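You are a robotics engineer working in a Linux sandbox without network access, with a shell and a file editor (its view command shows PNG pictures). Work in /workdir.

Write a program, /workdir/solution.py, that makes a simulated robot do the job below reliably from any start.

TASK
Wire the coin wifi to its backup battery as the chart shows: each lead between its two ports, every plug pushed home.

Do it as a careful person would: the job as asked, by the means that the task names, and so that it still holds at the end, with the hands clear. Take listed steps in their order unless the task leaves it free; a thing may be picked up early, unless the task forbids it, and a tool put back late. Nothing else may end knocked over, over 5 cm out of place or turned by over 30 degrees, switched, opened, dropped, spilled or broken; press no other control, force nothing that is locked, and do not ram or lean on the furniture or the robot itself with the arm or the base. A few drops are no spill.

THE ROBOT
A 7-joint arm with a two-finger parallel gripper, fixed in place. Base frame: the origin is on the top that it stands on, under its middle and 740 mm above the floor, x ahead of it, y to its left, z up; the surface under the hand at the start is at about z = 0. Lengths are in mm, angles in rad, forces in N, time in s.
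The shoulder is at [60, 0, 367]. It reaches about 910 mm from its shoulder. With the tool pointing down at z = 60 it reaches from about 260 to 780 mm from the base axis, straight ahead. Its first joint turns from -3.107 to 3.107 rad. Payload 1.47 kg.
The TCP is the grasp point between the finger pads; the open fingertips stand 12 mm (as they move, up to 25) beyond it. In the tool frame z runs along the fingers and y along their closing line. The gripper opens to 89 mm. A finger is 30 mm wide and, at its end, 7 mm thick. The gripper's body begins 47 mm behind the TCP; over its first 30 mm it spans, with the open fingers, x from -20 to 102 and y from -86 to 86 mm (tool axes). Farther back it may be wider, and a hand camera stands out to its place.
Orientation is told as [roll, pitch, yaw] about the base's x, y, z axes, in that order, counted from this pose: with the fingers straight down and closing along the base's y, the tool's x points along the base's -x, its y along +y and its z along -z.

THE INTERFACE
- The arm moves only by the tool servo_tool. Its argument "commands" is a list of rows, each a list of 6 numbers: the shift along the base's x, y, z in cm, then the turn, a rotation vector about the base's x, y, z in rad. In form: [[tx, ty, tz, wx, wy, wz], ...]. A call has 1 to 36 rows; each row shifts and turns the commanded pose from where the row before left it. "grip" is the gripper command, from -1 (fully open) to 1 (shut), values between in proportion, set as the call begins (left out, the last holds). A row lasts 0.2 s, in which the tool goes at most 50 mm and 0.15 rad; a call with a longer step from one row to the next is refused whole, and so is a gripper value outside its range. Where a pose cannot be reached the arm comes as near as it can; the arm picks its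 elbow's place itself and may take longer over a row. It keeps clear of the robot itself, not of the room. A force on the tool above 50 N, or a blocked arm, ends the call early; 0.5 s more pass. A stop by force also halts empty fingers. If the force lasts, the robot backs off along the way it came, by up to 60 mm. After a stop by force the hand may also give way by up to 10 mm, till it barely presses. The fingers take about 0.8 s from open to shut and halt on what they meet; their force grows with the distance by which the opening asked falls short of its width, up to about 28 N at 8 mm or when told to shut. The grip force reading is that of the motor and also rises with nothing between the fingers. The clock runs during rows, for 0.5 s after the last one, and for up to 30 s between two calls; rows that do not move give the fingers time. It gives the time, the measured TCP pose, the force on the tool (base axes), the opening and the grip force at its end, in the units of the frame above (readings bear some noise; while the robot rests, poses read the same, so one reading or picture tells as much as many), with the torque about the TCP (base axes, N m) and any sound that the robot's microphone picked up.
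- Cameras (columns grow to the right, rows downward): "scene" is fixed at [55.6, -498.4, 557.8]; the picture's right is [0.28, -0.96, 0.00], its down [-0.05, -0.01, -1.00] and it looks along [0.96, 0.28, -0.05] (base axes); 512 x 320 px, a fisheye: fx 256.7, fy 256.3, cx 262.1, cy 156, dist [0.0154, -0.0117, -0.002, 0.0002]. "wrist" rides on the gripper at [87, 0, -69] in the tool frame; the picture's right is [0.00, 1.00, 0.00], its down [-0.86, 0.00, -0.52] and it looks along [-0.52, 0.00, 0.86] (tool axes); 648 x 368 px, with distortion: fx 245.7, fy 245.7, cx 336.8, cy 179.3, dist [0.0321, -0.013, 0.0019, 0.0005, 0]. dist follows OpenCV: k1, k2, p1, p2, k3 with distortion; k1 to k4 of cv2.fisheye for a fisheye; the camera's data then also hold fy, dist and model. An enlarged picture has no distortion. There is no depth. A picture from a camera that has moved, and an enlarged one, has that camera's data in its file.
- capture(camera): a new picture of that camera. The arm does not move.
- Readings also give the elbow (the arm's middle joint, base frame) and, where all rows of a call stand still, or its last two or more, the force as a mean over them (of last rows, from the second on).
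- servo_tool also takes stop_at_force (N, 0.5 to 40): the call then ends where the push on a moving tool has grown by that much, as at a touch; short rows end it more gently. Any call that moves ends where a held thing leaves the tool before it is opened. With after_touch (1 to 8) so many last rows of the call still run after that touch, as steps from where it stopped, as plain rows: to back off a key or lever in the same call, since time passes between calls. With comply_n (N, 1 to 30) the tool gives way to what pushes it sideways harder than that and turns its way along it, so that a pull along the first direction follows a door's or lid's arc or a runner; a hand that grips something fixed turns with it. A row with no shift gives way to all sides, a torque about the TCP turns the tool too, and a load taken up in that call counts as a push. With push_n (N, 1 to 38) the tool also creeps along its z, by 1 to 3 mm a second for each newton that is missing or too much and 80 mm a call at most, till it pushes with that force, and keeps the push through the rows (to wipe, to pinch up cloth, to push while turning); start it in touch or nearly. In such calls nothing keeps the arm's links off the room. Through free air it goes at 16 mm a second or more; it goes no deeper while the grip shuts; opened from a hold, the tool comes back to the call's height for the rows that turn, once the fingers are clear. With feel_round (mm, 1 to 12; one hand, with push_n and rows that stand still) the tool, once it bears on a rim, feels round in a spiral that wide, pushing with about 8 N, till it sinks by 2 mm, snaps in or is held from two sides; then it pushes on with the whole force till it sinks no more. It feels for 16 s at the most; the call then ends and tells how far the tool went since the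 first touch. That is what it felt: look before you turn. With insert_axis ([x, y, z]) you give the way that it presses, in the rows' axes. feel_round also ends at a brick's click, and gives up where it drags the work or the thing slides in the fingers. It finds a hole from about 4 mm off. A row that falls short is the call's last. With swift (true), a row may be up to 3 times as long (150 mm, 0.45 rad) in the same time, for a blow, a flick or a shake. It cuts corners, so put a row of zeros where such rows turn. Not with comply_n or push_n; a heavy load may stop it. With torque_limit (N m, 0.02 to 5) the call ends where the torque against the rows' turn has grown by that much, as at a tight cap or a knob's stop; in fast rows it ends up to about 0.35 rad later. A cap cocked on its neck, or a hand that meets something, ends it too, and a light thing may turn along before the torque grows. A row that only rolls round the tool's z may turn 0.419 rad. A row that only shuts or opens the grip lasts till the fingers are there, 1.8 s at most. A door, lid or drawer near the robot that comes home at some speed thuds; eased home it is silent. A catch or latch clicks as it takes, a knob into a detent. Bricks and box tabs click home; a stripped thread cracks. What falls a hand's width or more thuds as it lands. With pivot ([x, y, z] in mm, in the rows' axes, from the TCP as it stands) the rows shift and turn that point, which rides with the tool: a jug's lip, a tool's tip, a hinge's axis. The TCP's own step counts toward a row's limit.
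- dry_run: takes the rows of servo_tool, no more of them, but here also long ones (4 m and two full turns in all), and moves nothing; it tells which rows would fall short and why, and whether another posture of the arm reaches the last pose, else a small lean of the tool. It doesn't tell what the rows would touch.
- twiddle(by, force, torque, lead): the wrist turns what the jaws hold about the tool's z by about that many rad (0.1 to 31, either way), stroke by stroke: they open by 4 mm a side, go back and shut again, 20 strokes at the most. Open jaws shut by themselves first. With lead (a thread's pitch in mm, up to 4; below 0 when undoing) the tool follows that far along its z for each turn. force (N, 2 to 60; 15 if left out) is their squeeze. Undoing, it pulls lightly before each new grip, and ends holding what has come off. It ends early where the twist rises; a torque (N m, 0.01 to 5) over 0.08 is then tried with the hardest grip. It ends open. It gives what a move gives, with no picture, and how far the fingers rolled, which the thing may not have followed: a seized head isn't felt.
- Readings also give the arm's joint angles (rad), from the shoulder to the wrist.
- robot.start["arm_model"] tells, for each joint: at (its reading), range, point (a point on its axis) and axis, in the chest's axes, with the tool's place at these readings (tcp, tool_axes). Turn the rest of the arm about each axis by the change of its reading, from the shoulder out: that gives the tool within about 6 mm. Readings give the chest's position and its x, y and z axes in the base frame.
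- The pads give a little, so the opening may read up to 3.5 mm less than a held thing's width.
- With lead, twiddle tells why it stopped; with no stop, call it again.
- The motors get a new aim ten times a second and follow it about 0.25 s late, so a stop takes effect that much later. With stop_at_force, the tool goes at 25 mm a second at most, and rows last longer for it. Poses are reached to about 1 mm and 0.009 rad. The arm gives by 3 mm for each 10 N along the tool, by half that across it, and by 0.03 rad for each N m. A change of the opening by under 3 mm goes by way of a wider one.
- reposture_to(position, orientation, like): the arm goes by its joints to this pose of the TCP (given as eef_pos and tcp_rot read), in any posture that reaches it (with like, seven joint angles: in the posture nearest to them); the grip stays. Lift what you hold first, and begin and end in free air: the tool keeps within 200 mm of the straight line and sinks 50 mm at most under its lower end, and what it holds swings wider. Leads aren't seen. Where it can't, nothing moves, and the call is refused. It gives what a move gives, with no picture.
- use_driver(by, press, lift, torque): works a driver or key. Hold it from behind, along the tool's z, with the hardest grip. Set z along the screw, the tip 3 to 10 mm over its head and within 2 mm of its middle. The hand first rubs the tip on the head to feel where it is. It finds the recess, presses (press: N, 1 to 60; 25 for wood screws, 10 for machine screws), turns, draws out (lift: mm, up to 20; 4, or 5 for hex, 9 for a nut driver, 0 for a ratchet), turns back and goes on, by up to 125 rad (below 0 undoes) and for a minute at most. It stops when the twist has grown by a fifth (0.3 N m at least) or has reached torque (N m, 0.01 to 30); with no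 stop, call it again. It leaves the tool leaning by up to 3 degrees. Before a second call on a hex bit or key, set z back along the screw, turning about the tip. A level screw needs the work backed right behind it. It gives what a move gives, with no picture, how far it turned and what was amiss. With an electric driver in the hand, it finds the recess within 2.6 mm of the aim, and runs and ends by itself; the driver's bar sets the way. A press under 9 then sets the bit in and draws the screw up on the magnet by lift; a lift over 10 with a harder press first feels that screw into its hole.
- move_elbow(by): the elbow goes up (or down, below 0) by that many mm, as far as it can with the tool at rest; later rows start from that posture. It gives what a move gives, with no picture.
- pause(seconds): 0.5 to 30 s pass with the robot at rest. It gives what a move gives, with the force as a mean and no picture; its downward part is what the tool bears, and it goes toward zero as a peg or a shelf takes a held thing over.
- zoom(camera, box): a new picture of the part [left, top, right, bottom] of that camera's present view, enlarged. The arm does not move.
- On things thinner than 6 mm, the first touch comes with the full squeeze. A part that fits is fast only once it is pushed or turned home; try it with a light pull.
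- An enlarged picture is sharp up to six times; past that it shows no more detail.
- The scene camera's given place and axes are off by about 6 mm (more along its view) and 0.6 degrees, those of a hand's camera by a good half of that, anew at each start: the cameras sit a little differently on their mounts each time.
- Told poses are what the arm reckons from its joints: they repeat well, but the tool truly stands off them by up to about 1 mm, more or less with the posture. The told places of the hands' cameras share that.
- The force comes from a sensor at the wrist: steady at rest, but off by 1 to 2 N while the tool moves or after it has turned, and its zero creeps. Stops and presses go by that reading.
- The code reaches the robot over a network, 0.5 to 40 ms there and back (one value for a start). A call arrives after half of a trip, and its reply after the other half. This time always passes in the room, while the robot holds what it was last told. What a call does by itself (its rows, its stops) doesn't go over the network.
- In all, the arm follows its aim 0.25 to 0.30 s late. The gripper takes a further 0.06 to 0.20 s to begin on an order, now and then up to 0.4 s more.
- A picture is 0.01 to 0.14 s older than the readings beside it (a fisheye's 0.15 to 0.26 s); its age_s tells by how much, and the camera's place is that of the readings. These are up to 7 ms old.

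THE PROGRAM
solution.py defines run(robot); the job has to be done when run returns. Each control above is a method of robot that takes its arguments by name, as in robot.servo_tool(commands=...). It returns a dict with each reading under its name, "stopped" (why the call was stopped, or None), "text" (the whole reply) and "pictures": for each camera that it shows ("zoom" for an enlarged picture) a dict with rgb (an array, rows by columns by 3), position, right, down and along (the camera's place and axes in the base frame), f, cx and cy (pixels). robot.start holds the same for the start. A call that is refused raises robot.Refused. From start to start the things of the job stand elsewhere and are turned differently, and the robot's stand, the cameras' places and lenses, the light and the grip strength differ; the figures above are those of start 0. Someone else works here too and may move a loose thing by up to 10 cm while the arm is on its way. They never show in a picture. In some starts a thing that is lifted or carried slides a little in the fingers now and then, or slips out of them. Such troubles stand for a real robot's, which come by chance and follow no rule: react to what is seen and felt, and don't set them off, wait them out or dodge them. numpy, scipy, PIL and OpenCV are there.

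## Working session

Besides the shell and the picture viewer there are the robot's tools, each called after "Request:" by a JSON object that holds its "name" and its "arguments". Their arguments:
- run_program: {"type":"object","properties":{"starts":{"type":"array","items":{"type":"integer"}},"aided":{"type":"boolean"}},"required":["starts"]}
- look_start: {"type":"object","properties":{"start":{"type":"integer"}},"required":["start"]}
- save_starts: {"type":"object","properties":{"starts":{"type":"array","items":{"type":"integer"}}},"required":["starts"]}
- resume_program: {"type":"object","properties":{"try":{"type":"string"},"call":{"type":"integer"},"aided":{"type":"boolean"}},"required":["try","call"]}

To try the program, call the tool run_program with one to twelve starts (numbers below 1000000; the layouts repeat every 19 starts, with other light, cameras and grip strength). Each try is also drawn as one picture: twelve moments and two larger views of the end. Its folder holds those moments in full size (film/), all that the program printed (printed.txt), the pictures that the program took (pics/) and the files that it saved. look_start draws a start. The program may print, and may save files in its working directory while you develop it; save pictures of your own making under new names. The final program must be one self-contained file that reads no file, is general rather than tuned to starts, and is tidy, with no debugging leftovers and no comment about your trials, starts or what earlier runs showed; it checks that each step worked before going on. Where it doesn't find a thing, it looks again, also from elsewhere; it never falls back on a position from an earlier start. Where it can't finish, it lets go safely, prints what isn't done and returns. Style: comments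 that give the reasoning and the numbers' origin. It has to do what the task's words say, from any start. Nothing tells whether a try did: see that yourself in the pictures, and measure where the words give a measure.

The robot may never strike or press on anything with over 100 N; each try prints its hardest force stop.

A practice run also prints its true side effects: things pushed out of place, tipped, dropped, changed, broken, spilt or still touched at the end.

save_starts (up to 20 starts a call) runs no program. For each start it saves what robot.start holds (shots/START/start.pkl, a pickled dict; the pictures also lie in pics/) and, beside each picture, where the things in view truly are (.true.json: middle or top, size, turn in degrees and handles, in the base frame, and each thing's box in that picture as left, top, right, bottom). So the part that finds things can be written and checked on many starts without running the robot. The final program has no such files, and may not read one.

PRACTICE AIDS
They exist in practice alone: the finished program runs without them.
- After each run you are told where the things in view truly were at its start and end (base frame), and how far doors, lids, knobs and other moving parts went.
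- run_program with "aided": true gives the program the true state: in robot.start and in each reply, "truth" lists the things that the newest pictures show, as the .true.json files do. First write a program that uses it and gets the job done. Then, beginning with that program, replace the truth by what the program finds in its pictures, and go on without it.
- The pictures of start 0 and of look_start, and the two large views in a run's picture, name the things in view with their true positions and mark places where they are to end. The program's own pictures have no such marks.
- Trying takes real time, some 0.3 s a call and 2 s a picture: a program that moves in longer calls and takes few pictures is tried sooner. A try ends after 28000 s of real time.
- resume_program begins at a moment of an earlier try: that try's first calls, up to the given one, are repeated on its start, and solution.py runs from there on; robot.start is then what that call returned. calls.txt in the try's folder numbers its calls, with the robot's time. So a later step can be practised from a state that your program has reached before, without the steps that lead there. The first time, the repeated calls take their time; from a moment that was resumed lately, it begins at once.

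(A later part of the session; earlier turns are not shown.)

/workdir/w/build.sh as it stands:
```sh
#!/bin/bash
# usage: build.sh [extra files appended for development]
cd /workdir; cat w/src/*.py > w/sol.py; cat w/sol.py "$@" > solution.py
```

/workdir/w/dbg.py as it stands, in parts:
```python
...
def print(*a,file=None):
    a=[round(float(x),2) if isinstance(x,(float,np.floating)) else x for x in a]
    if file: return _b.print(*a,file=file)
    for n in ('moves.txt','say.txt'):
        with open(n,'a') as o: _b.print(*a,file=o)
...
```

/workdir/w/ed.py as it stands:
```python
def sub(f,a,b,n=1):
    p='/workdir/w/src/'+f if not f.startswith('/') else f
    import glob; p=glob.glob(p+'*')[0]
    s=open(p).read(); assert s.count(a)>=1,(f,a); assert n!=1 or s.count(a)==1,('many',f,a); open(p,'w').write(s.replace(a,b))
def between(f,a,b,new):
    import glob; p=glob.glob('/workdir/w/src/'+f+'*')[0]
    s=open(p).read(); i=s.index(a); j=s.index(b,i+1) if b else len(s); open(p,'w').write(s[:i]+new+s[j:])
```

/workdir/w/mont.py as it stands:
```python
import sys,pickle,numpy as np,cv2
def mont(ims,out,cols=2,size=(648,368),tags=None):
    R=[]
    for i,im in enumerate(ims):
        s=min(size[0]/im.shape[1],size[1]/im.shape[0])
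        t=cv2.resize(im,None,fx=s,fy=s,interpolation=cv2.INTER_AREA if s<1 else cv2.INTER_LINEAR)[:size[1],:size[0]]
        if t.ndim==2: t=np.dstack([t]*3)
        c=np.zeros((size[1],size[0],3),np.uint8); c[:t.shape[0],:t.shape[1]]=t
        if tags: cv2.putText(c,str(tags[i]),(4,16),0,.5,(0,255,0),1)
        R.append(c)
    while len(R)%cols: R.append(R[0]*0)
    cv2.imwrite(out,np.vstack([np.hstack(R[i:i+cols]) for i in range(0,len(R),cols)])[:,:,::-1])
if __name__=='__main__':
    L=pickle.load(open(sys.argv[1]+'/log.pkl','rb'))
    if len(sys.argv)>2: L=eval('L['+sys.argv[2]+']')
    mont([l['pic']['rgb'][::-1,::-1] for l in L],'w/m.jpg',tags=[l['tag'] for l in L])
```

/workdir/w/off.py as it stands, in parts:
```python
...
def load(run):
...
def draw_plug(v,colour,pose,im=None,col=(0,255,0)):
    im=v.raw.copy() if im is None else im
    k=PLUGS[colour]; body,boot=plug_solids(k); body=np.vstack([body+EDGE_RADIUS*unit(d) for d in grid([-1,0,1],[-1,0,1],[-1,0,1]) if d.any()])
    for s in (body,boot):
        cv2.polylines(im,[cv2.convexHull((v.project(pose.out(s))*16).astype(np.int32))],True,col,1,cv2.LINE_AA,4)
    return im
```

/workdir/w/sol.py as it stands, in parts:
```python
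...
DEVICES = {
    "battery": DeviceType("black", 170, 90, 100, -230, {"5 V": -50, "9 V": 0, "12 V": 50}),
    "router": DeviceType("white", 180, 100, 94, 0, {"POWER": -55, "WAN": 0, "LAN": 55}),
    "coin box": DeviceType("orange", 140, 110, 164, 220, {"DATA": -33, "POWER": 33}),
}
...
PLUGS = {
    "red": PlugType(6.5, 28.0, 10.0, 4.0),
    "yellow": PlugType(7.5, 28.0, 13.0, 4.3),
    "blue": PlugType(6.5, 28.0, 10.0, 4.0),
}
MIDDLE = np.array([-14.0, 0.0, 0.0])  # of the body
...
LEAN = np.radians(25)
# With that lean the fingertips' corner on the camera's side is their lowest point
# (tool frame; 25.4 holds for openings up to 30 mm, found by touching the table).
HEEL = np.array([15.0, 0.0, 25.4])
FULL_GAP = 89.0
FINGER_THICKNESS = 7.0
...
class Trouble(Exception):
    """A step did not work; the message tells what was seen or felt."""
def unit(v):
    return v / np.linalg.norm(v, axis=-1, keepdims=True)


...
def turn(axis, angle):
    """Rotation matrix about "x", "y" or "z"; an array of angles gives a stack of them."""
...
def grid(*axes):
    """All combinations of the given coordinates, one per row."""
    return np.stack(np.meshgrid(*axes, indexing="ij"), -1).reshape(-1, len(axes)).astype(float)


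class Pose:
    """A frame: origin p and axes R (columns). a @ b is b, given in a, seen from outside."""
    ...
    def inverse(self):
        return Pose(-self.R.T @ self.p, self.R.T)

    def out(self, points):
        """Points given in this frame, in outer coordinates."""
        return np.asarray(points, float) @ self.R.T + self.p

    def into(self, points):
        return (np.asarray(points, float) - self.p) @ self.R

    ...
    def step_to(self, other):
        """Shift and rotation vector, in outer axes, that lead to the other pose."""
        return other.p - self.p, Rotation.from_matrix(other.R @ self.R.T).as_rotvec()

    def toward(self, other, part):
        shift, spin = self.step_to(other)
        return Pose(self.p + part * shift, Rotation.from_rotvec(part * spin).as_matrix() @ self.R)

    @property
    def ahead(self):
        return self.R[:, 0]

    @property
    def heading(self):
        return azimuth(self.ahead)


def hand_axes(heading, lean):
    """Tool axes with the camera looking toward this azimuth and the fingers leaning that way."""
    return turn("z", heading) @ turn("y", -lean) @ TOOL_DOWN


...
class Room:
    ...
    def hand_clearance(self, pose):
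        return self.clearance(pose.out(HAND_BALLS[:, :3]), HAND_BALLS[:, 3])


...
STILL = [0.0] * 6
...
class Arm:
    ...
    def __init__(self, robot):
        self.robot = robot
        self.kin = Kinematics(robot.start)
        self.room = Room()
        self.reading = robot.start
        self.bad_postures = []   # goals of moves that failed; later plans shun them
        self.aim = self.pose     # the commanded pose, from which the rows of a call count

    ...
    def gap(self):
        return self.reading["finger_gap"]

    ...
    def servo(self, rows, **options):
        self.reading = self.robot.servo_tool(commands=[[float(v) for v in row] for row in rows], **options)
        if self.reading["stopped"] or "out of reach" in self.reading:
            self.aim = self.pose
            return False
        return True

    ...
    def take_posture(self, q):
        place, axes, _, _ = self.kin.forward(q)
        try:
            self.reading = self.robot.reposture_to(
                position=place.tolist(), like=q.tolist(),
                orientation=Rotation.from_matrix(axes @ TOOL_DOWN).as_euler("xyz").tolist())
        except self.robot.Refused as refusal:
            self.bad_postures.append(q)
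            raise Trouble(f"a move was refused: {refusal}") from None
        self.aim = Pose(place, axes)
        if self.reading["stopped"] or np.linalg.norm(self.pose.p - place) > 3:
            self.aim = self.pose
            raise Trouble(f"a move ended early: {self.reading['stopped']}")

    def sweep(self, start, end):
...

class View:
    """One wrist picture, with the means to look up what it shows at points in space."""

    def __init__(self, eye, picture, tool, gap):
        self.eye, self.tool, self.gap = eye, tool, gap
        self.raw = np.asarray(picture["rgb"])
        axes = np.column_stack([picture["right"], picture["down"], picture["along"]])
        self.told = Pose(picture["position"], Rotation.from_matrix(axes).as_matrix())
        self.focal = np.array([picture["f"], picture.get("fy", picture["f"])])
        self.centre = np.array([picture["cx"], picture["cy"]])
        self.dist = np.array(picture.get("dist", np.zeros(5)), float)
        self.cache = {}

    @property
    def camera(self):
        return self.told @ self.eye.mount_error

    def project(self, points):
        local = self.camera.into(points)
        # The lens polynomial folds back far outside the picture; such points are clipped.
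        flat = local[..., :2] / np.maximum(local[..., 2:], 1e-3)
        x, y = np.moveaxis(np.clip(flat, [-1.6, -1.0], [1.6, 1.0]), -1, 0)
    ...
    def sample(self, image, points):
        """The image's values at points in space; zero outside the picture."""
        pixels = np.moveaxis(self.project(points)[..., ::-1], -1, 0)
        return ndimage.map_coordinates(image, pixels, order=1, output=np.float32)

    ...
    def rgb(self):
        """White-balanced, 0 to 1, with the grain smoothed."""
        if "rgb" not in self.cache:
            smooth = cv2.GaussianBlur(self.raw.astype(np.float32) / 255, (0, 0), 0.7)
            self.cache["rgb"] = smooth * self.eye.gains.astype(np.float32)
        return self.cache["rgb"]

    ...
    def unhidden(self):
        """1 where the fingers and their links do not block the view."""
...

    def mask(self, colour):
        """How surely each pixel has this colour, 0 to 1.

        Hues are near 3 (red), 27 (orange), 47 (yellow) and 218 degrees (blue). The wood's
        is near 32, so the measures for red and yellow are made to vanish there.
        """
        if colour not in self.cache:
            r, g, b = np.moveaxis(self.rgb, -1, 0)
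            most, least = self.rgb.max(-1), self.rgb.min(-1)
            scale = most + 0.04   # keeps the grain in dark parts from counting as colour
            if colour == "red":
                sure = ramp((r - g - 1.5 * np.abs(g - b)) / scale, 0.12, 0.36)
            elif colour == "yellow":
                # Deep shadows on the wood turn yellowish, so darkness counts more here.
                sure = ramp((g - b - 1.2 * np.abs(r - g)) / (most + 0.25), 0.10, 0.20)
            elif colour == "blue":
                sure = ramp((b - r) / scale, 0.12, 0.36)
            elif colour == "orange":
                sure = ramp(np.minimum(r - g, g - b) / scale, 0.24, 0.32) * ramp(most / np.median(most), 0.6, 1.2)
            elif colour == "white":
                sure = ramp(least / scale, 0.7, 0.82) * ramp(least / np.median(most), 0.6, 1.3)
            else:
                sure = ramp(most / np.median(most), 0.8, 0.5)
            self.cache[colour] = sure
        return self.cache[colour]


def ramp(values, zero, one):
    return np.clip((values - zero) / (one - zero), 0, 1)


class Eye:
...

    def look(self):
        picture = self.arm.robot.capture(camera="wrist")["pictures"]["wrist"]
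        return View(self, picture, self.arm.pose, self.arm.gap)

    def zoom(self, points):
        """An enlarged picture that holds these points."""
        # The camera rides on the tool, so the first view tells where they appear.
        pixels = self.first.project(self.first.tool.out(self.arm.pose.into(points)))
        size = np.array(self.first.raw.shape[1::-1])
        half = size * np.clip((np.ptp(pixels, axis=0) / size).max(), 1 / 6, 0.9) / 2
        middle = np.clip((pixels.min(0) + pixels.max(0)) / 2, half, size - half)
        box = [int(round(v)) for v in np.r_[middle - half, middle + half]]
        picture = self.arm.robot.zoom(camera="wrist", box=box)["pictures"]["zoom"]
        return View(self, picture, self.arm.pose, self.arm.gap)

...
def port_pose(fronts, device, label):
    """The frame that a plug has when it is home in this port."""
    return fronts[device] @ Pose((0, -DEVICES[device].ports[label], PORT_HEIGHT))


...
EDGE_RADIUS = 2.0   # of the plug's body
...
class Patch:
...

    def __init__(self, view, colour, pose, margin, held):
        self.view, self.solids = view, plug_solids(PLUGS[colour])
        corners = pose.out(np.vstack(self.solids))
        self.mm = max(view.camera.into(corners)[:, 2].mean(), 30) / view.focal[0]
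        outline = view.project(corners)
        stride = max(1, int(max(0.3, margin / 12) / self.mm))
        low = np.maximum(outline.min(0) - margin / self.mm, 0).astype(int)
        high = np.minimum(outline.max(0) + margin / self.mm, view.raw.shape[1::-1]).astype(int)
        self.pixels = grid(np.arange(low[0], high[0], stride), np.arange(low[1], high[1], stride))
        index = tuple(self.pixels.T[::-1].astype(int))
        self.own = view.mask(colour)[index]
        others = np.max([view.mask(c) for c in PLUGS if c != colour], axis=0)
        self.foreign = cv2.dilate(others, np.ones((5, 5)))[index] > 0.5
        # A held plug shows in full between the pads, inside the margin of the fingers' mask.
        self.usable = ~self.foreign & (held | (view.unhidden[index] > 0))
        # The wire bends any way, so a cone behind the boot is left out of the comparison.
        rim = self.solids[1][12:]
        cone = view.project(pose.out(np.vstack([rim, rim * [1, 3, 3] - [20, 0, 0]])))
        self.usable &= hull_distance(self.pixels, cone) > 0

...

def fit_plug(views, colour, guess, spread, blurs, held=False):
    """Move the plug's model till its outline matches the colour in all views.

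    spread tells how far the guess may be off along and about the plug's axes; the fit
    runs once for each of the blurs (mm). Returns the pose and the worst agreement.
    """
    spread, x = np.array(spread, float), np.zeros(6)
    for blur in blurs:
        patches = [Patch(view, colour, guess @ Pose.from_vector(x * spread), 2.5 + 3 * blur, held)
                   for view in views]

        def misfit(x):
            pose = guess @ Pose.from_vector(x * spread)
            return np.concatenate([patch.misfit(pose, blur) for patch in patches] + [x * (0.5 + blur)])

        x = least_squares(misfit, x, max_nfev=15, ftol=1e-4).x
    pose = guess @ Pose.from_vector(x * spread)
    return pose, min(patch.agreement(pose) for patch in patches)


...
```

View /workdir/w/m.jpg

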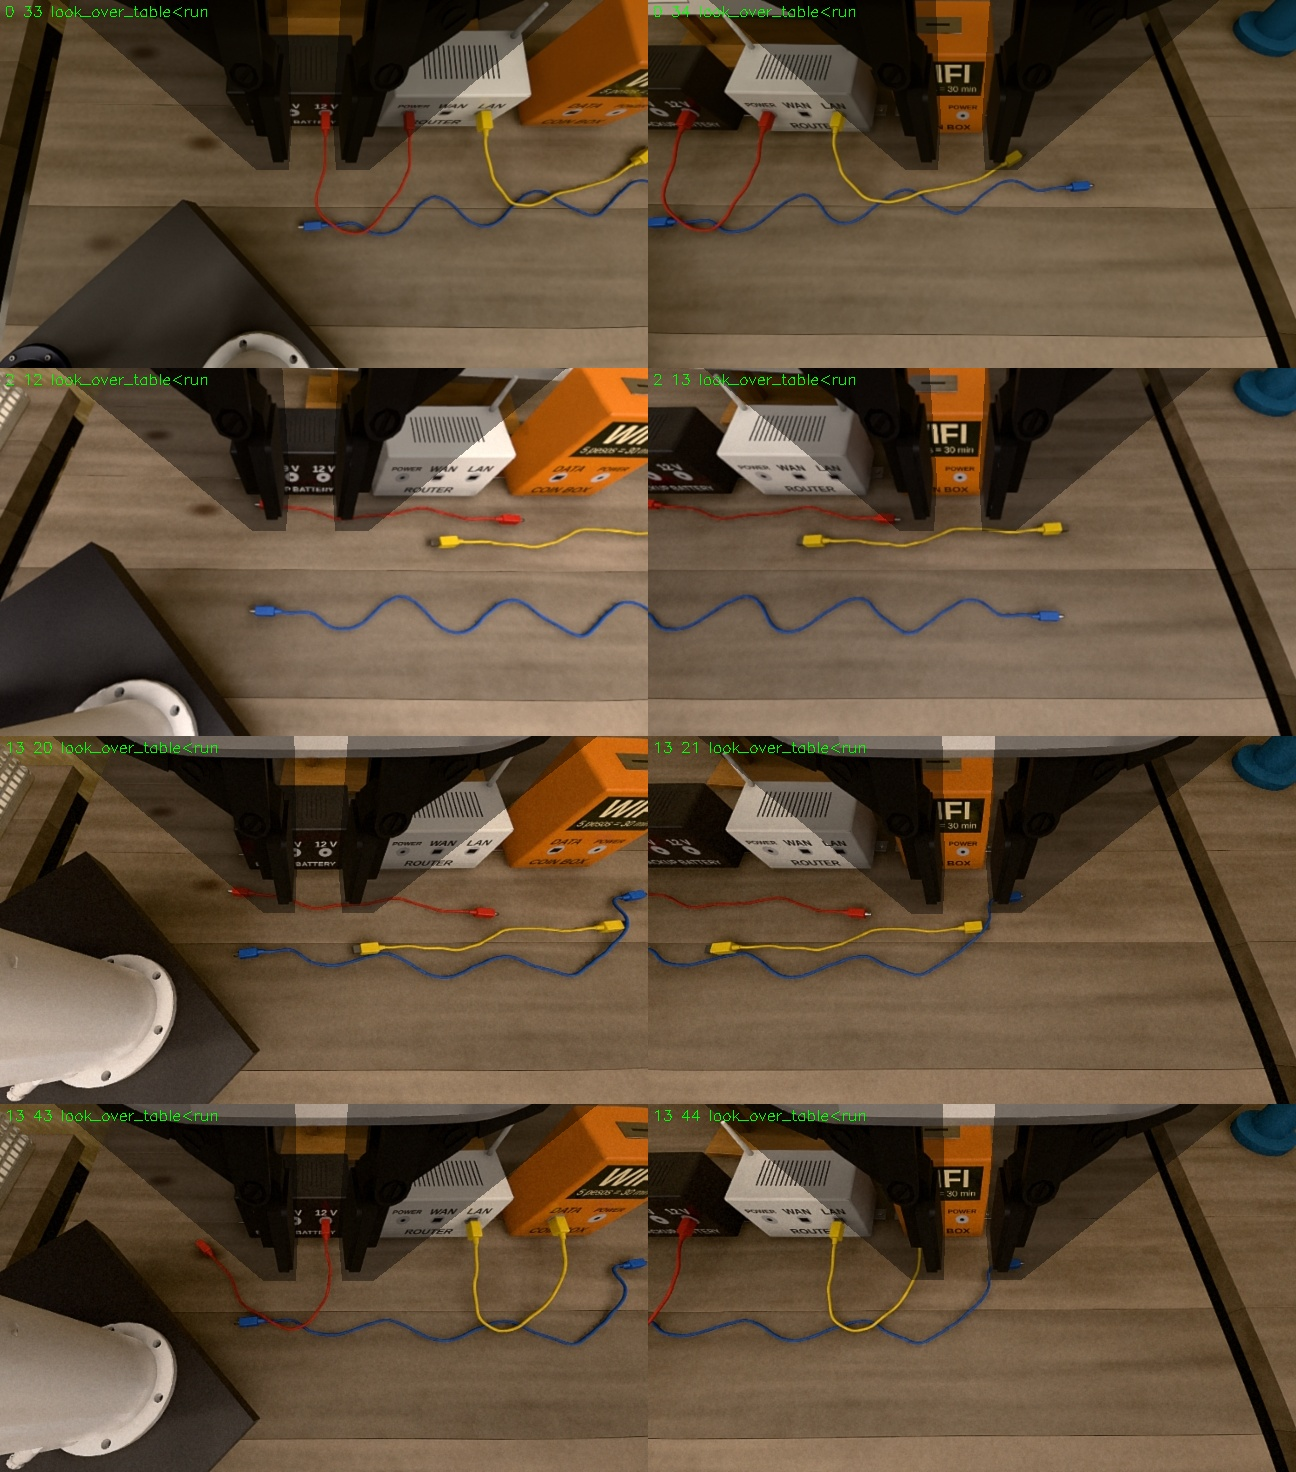

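```bash
cd /workdir/w; python3 - <<'E'
from ed import *
# ---- arm: settle, tolerance
sub('c_arm','''        if self.reading["stopped"] or np.linalg.norm(self.pose.p - place) > 3:
            self.aim = self.pose
            raise Trouble(f"a move ended early: {self.reading['stopped']}")
''','''        self.at_rest = False   # the call returns with the last few millimetres still to go
        if self.reading["stopped"] or np.linalg.norm(self.pose.p - place) > 10:
            self.aim = self.pose
            self.bad_postures.append(q)
            raise Trouble(f"a move ended early: {self.reading['stopped']}")

    def settle(self):
        if not self.at_rest:
            self.servo([STILL])
''')
sub('c_arm','''        self.aim = self.pose     # the''','''        self.at_rest = True
        self.aim = self.pose     # the''')
sub('c_arm','''        if self.reading["stopped"] or "out of reach" in self.reading:''','''        self.at_rest = True
        if self.reading["stopped"] or "out of reach" in self.reading:''')
sub('d_view','''    def look(self):
''','''    def look(self):
        self.arm.settle()
''')
sub('d_view','''        # The camera rides on the tool, so''','''        self.arm.settle()
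        # The camera rides on the tool, so''')
# ---- view: tint
between('d_view','    def mask(self, colour):','def ramp','''    def tint(self, colour):
        """How strongly each pixel leans to a lead's colour: zero or less for grey and wood.

        Hues are near 3 (red), 27 (orange), 47 (yellow) and 218 degrees (blue). The wood's
        is near 32, so the measures for red and yellow are made to vanish there.
        """
        r, g, b = np.moveaxis(self.rgb, -1, 0)
        most = self.rgb.max(-1)
        if colour == "yellow":   # deep shadows on the wood turn yellowish, hence the 0.25
            return 1.5 * (g - b - 1.2 * np.abs(r - g)) / (most + 0.25)
        return (r - g - 1.5 * np.abs(g - b) if colour == "red" else b - r) / (most + GRAIN)

    def mask(self, colour):
        """How surely each pixel has the colour of a lead or a casing, 0 to 1."""
        if colour not in self.cache:
            r, g, b = np.moveaxis(self.rgb, -1, 0)
            most, least = self.rgb.max(-1), self.rgb.min(-1)
            usual = np.median(most)
            if colour in PLUGS:
                sure = ramp(self.tint(colour), 0.14, 0.32)
            elif colour == "orange":
                sure = ramp(np.minimum(r - g, g - b) / (most + GRAIN), 0.24, 0.32) * ramp(most / usual, 0.6, 1.2)
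            elif colour == "white":
                sure = ramp(least / (most + GRAIN), 0.7, 0.82) * ramp(least / usual, 0.6, 1.3)
            else:
                sure = ramp(most / usual, 0.8, 0.5)
            self.cache[colour] = sure
        return self.cache[colour]

    def other_leads(self, colour):
        return np.max([self.mask(other) for other in PLUGS if other != colour], axis=0)


''')
sub('d_view','class View:','GRAIN = 0.04   # added to the brightness, so that the grain in dark parts is not taken for colour\n\n\nclass View:')
between('d_view','    @property\n    def unhidden','    def tint','''    def hide(self, corners):
        """Mark what lies behind a convex body as unseen."""
        cv2.fillConvexPoly(self.unhidden, cv2.convexHull(self.project(corners).round().astype(np.int32)), 0)

''')
sub('d_view','''        self.cache = {}

''','''        self.cache = {}
        self.unhidden = np.ones(self.raw.shape[:2], np.float32)
        # The fingers and their links block part of the view; opening draws their tips back.
        inner, tip = gap / 2 - 1, np.interp(gap, [30, 45, FULL_GAP], [TIP[2], 24, 12.4]) + 3
        finger = np.vstack([grid([-17, 17], [inner, inner + 16], [tip]),
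                            grid([-17, 17], [inner - 3, inner + 55], [-50])])
        for side in (1, -1):
            self.hide(tool.out(finger * [1, side, 1]))

''')
sub('g_plug','''        others = np.max([view.mask(c) for c in PLUGS if c != colour], axis=0)
        self.foreign = cv2.dilate(others, np.ones((5, 5)))[index] > 0.5
        # A held plug shows in full between the pads, inside the margin of the fingers' mask.
        self.usable = ~self.foreign & (held | (view.unhidden[index] > 0))
''','''        foreign = cv2.dilate(view.other_leads(colour), np.ones((5, 5)))[index] > 0.5
        self.usable = ~foreign & (view.unhidden[index] > 0)
''')
sub('g_plug','pose, margin, held):','pose, margin):')
sub('g_plug','blurs, held=False):','blurs):')
sub('g_plug','''2.5 + 3 * blur, held)
                   for view in views]''','''2.5 + 3 * blur) for view in views]''')
between('a_head','# With that lean','FULL_GAP','''# The middle of the fingertips' end edge in the tool frame (found by touching the table;
# it holds for openings up to 30 mm).
TIP = np.array([0.0, 0.0, 25.4])
FINGER_WIDTH = 30.0
''')
open('src/g_plug.py','a').write('''def held_edge(view, colour, pose, top):
    """How far above its place in this pose the plug's outline ends, at its top front or
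    its bottom rear edge (measured along the plug's z); None if no edge shows.

    The pads mirror the plug's colour and glare bleaches its top, so fit_plug is of no use
    between the fingers. Here a faint tint is enough, but it has to fill their gap.
    """
    kind, step, outward = PLUGS[colour], 0.1, 1 if top else -1
    x = -EDGE_RADIUS if top else EDGE_RADIUS - kind.length
    ray = unit(pose.into(view.camera.p) - (x, 0, outward * kind.half))
    edge = outward * (kind.half - EDGE_RADIUS + EDGE_RADIUS / abs(ray[0]))   # where the ray grazes
    ys, zs = np.arange(1, 2 * kind.half - 1, 0.25) - kind.half, outward * np.arange(-12, 12, step)
    tint = view.sample(view.tint(colour), pose.out(grid([x], ys, edge + zs))).reshape(len(ys), -1)
    # Below the plug its wire covers up to half of the gap, so the palest quarter counts there.
    profile = np.percentile(tint, 50 if top else 25, axis=0)
    drop = np.convolve(ramp(profile, 0.03, 0.12), np.repeat([-1, 1], 25) / 25, "valid")
    if drop.max() < 0.5:
        return None
    # The step is then placed where the tint falls fastest.
    near = drop.argmax() + 25 + np.arange(-12, 5)
    return zs[near[ndimage.gaussian_filter1d(profile, 2, order=1)[near].argmin()]]


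def fit_held_plug(view, colour, guess, spread):
    """Correct a held plug's pose from its two edges; None if they do not show.

    Between the pads it can only slide (x, z) and pitch. The edges give two equations for
    these three, so the least change, in units of spread, is taken.
    """
    kind, spread, pose = PLUGS[colour], np.array(spread), guess
    corners = np.array([[0, 0, kind.half], [-kind.length, 0, -kind.half]])
    for _ in range(3):
        offsets = [held_edge(view, colour, pose, top) for top in (True, False)]
        if None in offsets:
            return None
        rays = corners - pose.into(view.camera.p)
        slope = -rays[:, 2] / rays[:, 0]
        effect = np.column_stack([slope, np.ones(2), slope * corners[:, 2] - corners[:, 0] + MIDDLE[0]])
        dx, dz, pitch = spread * np.linalg.lstsq(effect * spread, offsets, rcond=None)[0]
        pose = pose @ Pose(MIDDLE + (dx, 0, dz), turn("y", pitch)) @ Pose(-MIDDLE)
    return pose


''')
E
./build.sh w/dbg.py
cat > t15.py <<'E'
from off import *
import sol
ims=[];tags=[]
for s in (0,2,4,13):
    arm,eye,V,fronts=load(f'/workdir/runs/009_start{s}')
    for v in [v for v in V if 'measure_held' in v.tag]:
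        c=v.tool.out([[12,0,18.]])
        colour=max(PLUGS,key=lambda k:v.sample(v.tint(k),c)[0]); k=PLUGS[colour]
        A=hand_axes(0,LEAN); held=Pose(np.array([-30,0,1-k.half])-A@[15,0,25.4],A).inverse()
        g=v.tool@held
        e=[held_edge(v,colour,g,t) for t in (1,0)]
        p=fit_held_plug(v,colour,g,(1,1,.1))
        print(s,v.tag,colour,np.array(e,float), None if p is None else (g.into(p.p),np.degrees(Pose().step_to(g.inverse()@p)[1][1]).round(1)))
        if p: ims.append(draw_plug(v,colour,p)[::-1,::-1][:,162:486]); tags.append(f'{s} '+v.tag[:3])
mont(ims[:32],'m.jpg',8,(190,216),tags[:32])
for d,k in DEVICES.items():
    for l in k.ports: print(d,l,arm.room.hand_clearance(port_pose(fronts,d,l)@held.inverse()))
E
python3 t15.py
```

```text
0 16 measure_held<take red [-0.2 -0.3] (array([-0.09,  0.  , -0.16]), np.float64(-0.2))
0 17 measure_held<insert red [-0.2 -0.6] (array([-0.16, -0.  , -0.11]), np.float64(-0.9))
0 23 measure_held<take red [-0.1  2. ] (array([ 0.36, -0.  , -0.53]), np.float64(5.4))
0 24 measure_held<insert red [-0.3 -1.1] (array([-0.3 ,  0.  , -0.14]), np.float64(-1.9))
0 30 measure_held<take yellow [0.1 0.8] (array([ 0.18, -0.  , -0.14]), np.float64(2.0))
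0 31 measure_held<insert yellow [-0.3 -0.3] (array([-0.11,  0.  , -0.27]), np.float64(0.1))
0 39 measure_held<take blue [-1.6 -1.7] (array([-0.58, -0.  , -1.42]), np.float64(0.3))
0 44 measure_held<take blue [0.7 0.5] (array([ 0.21, -0.  ,  0.65]), np.float64(-0.6))
0 45 measure_held<insert blue [-8.8 -0.3] (array([-2.32,  0.  , -9.07]), np.float64(21.4))
2 20 measure_held<take yellow [0.7 1.7] (array([ 0.47, -0.  ,  0.47]), np.float64(2.6))
2 21 measure_held<insert yellow [0.5 0.7] (array([0.21, 0.  , 0.43]), np.float64(0.4))
2 26 measure_held<take yellow [-0.3 -0.5] (array([-0.14, -0.  , -0.24]), np.float64(-0.4))
2 27 measure_held<insert yellow [0.8 0.8] (array([ 0.27, -0.  ,  0.73]), np.float64(-0.2))
2 33 measure_held<take blue [0.6 0.7] (array([0.23, 0.  , 0.53]), np.float64(0.1))
2 34 measure_held<insert blue [0.1 0.3] (array([ 0.08, -0.  ,  0.06]), np.float64(0.5))
2 40 measure_held<take blue [-0.4 -0.3] (array([-0.12, -0.  , -0.38]), np.float64(0.3))
2 41 measure_held<insert blue [-8.2  1.2] (array([-2.05,  0.  , -8.69]), np.float64(23.6))
4 18 measure_held<take red [0.7 1. ] (array([ 0.31, -0.  ,  0.59]), np.float64(0.6))
4 19 measure_held<insert red [1.7 1.7] (array([ 0.6 , -0.  ,  1.53]), np.float64(-0.3))
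4 24 measure_held<take yellow [0.6 3.2] (array([ 0.71, -0.  ,  0.02]), np.float64(6.8))
4 25 measure_held<insert yellow [0.3 1.2] (array([ 0.28, -0.  ,  0.02]), np.float64(2.4))
4 31 measure_held<take yellow [-0.2 -0.1] (array([-0.05,  0.  , -0.2 ]), np.float64(0.3))
4 32 measure_held<insert yellow [3.4 0.1] (array([ 0.14, -0.  ,  4.12]), np.float64(-10.9))
4 38 measure_held<take blue [1.  0.8] (array([0.31, 0.  , 0.93]), np.float64(-0.7))
4 39 measure_held<insert blue [ 0.4 -0.5] (array([-0.06,  0.  ,  0.6 ]), np.float64(-2.5))
4 45 measure_held<take blue [0.5 0.3] (array([ 0.13, -0.  ,  0.48]), np.float64(-0.6))
4 46 measure_held<insert blue [-8.3  1.2] (array([-2.08,  0.  , -8.72]), np.float64(23.6))
13 24 measure_held<take red [ 0.3 -1. ] (array([-0.23, -0.  ,  0.63]), np.float64(-3.8))
13 25 measure_held<insert red [0.7 0.7] (array([ 0.27, -0.  ,  0.61]), np.float64(-0.1))
13 33 measure_held<take yellow [0.5 1.2] (array([0.36, 0.  , 0.3 ]), np.float64(1.7))
13 34 measure_held<insert yellow [0.1 0.2] (array([0.06, 0.  , 0.07]), np.float64(0.2))
13 40 measure_held<take yellow [1.7 1.3] (array([ 0.54, -0.  ,  1.58]), np.float64(-1.4))
13 41 measure_held<insert yellow [1.2 1.1] (array([0.43, 0.  , 1.08]), np.float64(-0.5))
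13 47 measure_held<take blue [0.4 0.3] (array([0.14, 0.  , 0.47]), np.float64(-0.6))
13 48 measure_held<insert blue [0.5 0.1] (array([0.07, 0.  , 0.53]), np.float64(-1.3))
battery 5 V 6.776333437667255
battery 9 V 6.776333437667255
battery 12 V 6.77633343766724
router POWER 6.776333437667304
router WAN 6.776333437667333
router LAN 6.776333437667361
coin box DATA 6.776333437667262
coin box POWER 6.77633343766729
```

View /workdir/w/m.jpg

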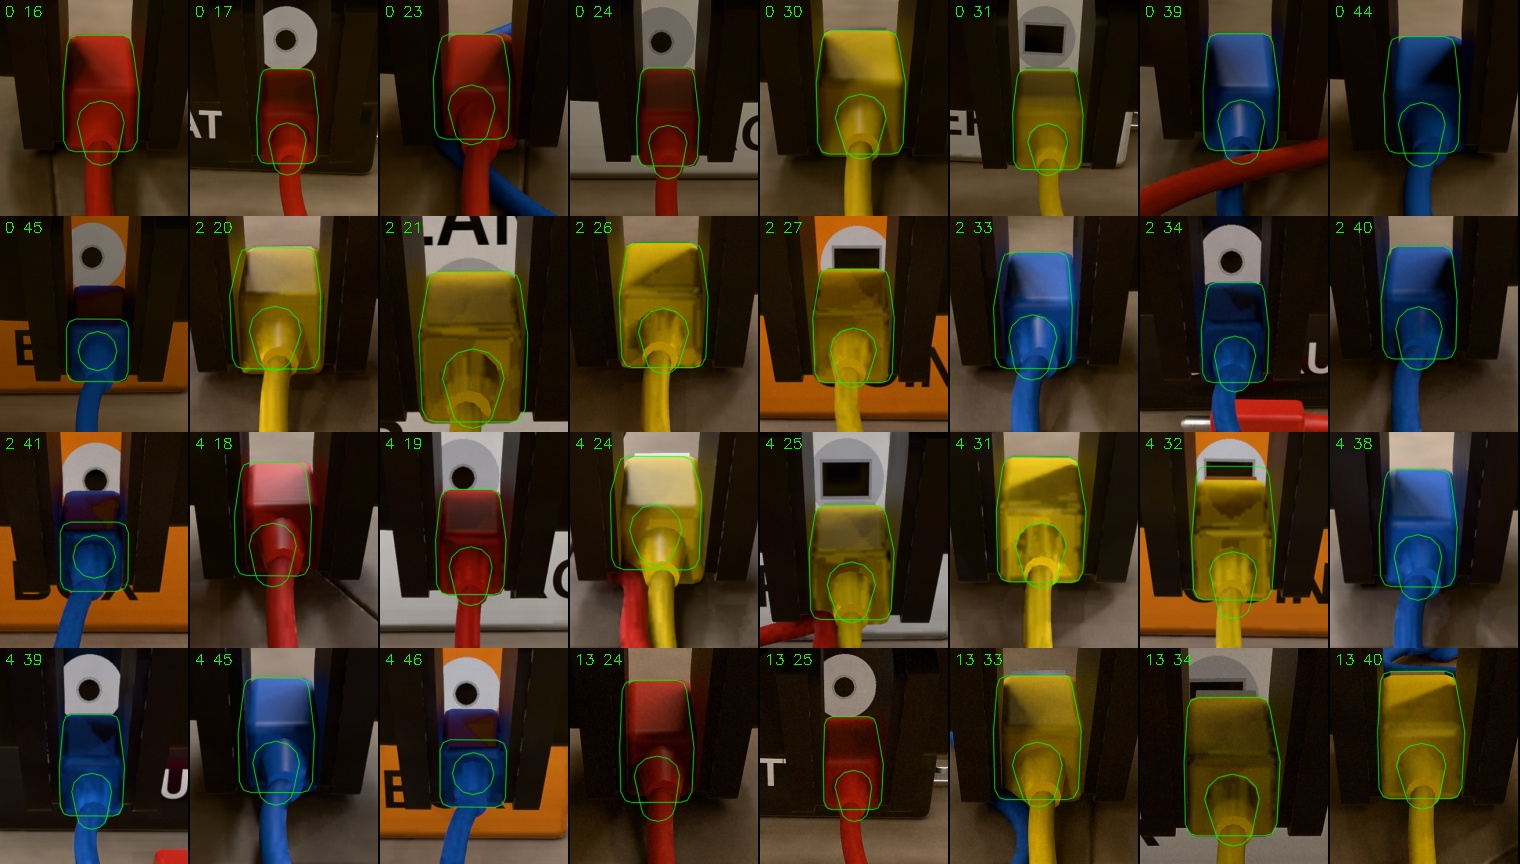

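```bash
cd /workdir/w; python3 - <<'E'
from ed import *
between('g_plug','def held_edge','def fit_held_plug','''def held_edge(view, colour, pose, top):
    """How far above its place in this pose the plug's outline ends, at its top front or
    its bottom rear edge (measured along the plug's z); None if no edge shows.

    The pads mirror the plug's colour and glare bleaches its top, so fit_plug is of no use
    between the fingers. Here a faint tint is enough, but it has to span their gap.
    """
    kind, outward = PLUGS[colour], 1 if top else -1
    x = -EDGE_RADIUS if top else EDGE_RADIUS - kind.length
    ray = unit(pose.into(view.camera.p) - (x, 0, outward * kind.half))
    edge = outward * (kind.half - EDGE_RADIUS + EDGE_RADIUS / abs(ray[0]))   # where the ray grazes
    ys, zs = np.linspace(1 - kind.half, kind.half - 1, 48), outward * np.arange(-12, 12, 0.1)
    tint = view.tint(colour)
    if top and colour == "blue":
        # It turns purple where it mirrors the coin box; this mix ignores grey and orange.
        tint = view.rgb @ np.float32([1.2, -3.0, 1.8]) / (view.rgb.max(-1) + GRAIN)
    tint = view.sample(tint, pose.out(grid([x], ys, edge + zs))).reshape(len(ys), -1)
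    # Below the plug, its wire covers the middle, and another wire may hide one corner.
    profiles = [np.median(tint, axis=0)] if top else np.percentile(np.split(tint, 2), 22, axis=1)
    found = []
    for profile in profiles:
        drop = np.convolve(ramp(profile, 0.03, 0.12), np.repeat([-1, 1], 25) / 25, "valid")
        if drop.max() > 0.5:   # the step is then placed where the tint falls fastest
            near = drop.argmax() + 25 + np.arange(-12, 5)
            found.append(zs[near[ndimage.gaussian_filter1d(profile, 2, order=1)[near].argmin()]])
    return min(found, key=abs, default=None)


''')
E
./build.sh w/dbg.py; python3 t15.py | grep insert | cut -c1-120
```

```text
0 17 measure_held<insert red [-0.2 -0.4] (array([-0.12, -0.  , -0.15]), np.float64(-0.4))
0 24 measure_held<insert red [-0.3 -1.1] (array([-0.3 ,  0.  , -0.14]), np.float64(-1.9))
0 31 measure_held<insert yellow [-0.3 -0.3] (array([-0.11,  0.  , -0.27]), np.float64(0.1))
0 45 measure_held<insert blue [-0.4 -0.3] (array([-0.12,  0.  , -0.37]), np.float64(0.3))
2 21 measure_held<insert yellow [0.5 0.6] (array([0.19, 0.  , 0.44]), np.float64(0.2))
2 27 measure_held<insert yellow [0.8 0.8] (array([ 0.27, -0.  ,  0.73]), np.float64(-0.2))
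2 34 measure_held<insert blue [nan 0.4] None
2 41 measure_held<insert blue [0.7 1.5] (array([0.39, 0.  , 0.41]), np.float64(2.0))
4 19 measure_held<insert red [1.7 1.7] (array([ 0.6 , -0.  ,  1.53]), np.float64(-0.3))
4 25 measure_held<insert yellow [0.3 0.4] (array([0.13, 0.  , 0.26]), np.float64(0.2))
4 32 measure_held<insert yellow [3.5 0.1] (array([ 0.14, -0.  ,  4.23]), np.float64(-11.2))
4 39 measure_held<insert blue [ nan -0.5] None
4 46 measure_held<insert blue [nan 1.1] None
13 25 measure_held<insert red [0.7 0.7] (array([ 0.27, -0.  ,  0.61]), np.float64(-0.1))
13 34 measure_held<insert yellow [0.1 0.2] (array([0.06, 0.  , 0.07]), np.float64(0.2))
13 41 measure_held<insert yellow [1.2 1. ] (array([ 0.4, -0. ,  1.1]), np.float64(-0.8))
13 48 measure_held<insert blue [nan  0.] None
```

```bash
cd /workdir/w; python3 - <<'E'
from ed import *
sub('g_plug','tint = view.rgb @ np.float32([1.2, -3.0, 1.8]) / (view.rgb.max(-1) + GRAIN)','tint = np.maximum(tint, view.rgb @ np.float32([0.45, -1, 0.55]) / (view.rgb.max(-1) + GRAIN))')
E
./build.sh w/dbg.py; python3 t15.py | grep "insert blue" | cut -c1-120
```

```text
0 45 measure_held<insert blue [-0.4 -0.3] (array([-0.12,  0.  , -0.37]), np.float64(0.3))
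2 34 measure_held<insert blue [0.1 0.4] (array([ 0.1 , -0.  ,  0.05]), np.float64(0.7))
2 41 measure_held<insert blue [0.7 1.5] (array([0.39, 0.  , 0.41]), np.float64(2.0))
4 39 measure_held<insert blue [ 0.4 -0.5] (array([-0.06,  0.  ,  0.6 ]), np.float64(-2.5))
4 46 measure_held<insert blue [nan 1.1] None
13 48 measure_held<insert blue [0.5 0. ] (array([0.07, 0.  , 0.53]), np.float64(-1.3))
```

```bash
cd /workdir/w; cat > t16.py <<'E'
from off import *
for s,i in ((4,46),(2,41),(4,19),(13,48)):
    arm,eye,V,fronts=load(f'/workdir/runs/009_start{s}'); v=V[i]
    A=hand_axes(0,LEAN); held=Pose(np.array([-30,0,-5.5])-A@[15,0,25.4],A).inverse(); g=v.tool@held
    zs=np.arange(-4,12,1.); P=g.out(grid([-2],[2],zs))
    print(s,i,eye.gains); print((np.array([v.sample(v.rgb[...,c],P) for c in range(3)])*255).round().astype(int))
E
python3 t16.py
```

```text
4 46 [0.97 0.99 1.03]
[[  9   8   5  42  43  45  44  45  45  44  43  56 127  16  17  16]
 [ 33  39   7  15  15  16  16  16  19  21  35  64 128   8   8   8]
 [ 78  90  36  46  46  46  45  46  45  52  85 121 135   6   5   5]]
2 41 [0.94 1.   1.07]
[[  7   7   2  36  36  37  39  39  38  38  36  41 121  35  37 125]
 [ 29  38  10   6   8   9  10  10  14  17  27  53 121  30  33 126]
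 [ 75  92  31  23  34  34  34  38  49  53  75 119 125  25  29 132]]
4 19 [0.97 0.99 1.03]
[[ 81  89  68  86  52  54  55  58  68  78  99 136 160  18  19  19]
 [ 10  12   6  31  27  28  30  31  32  35  39  46  56  10   9   7]
 [  2  11   0  26  22  24  25  27  28  29  33  39  49   1   2   2]]
13 48 [0.91 0.99 1.12]
[[  7   5   5   4   4   3   4   4   5   6   6  36 140 138 142 143]
 [ 32  22  17  15  15  13  14  14  15  18  29  56 141 140 144 146]
 [ 78  60  53  49  48  45  45  43  43  48  71 103 149 148 153 154]]
```

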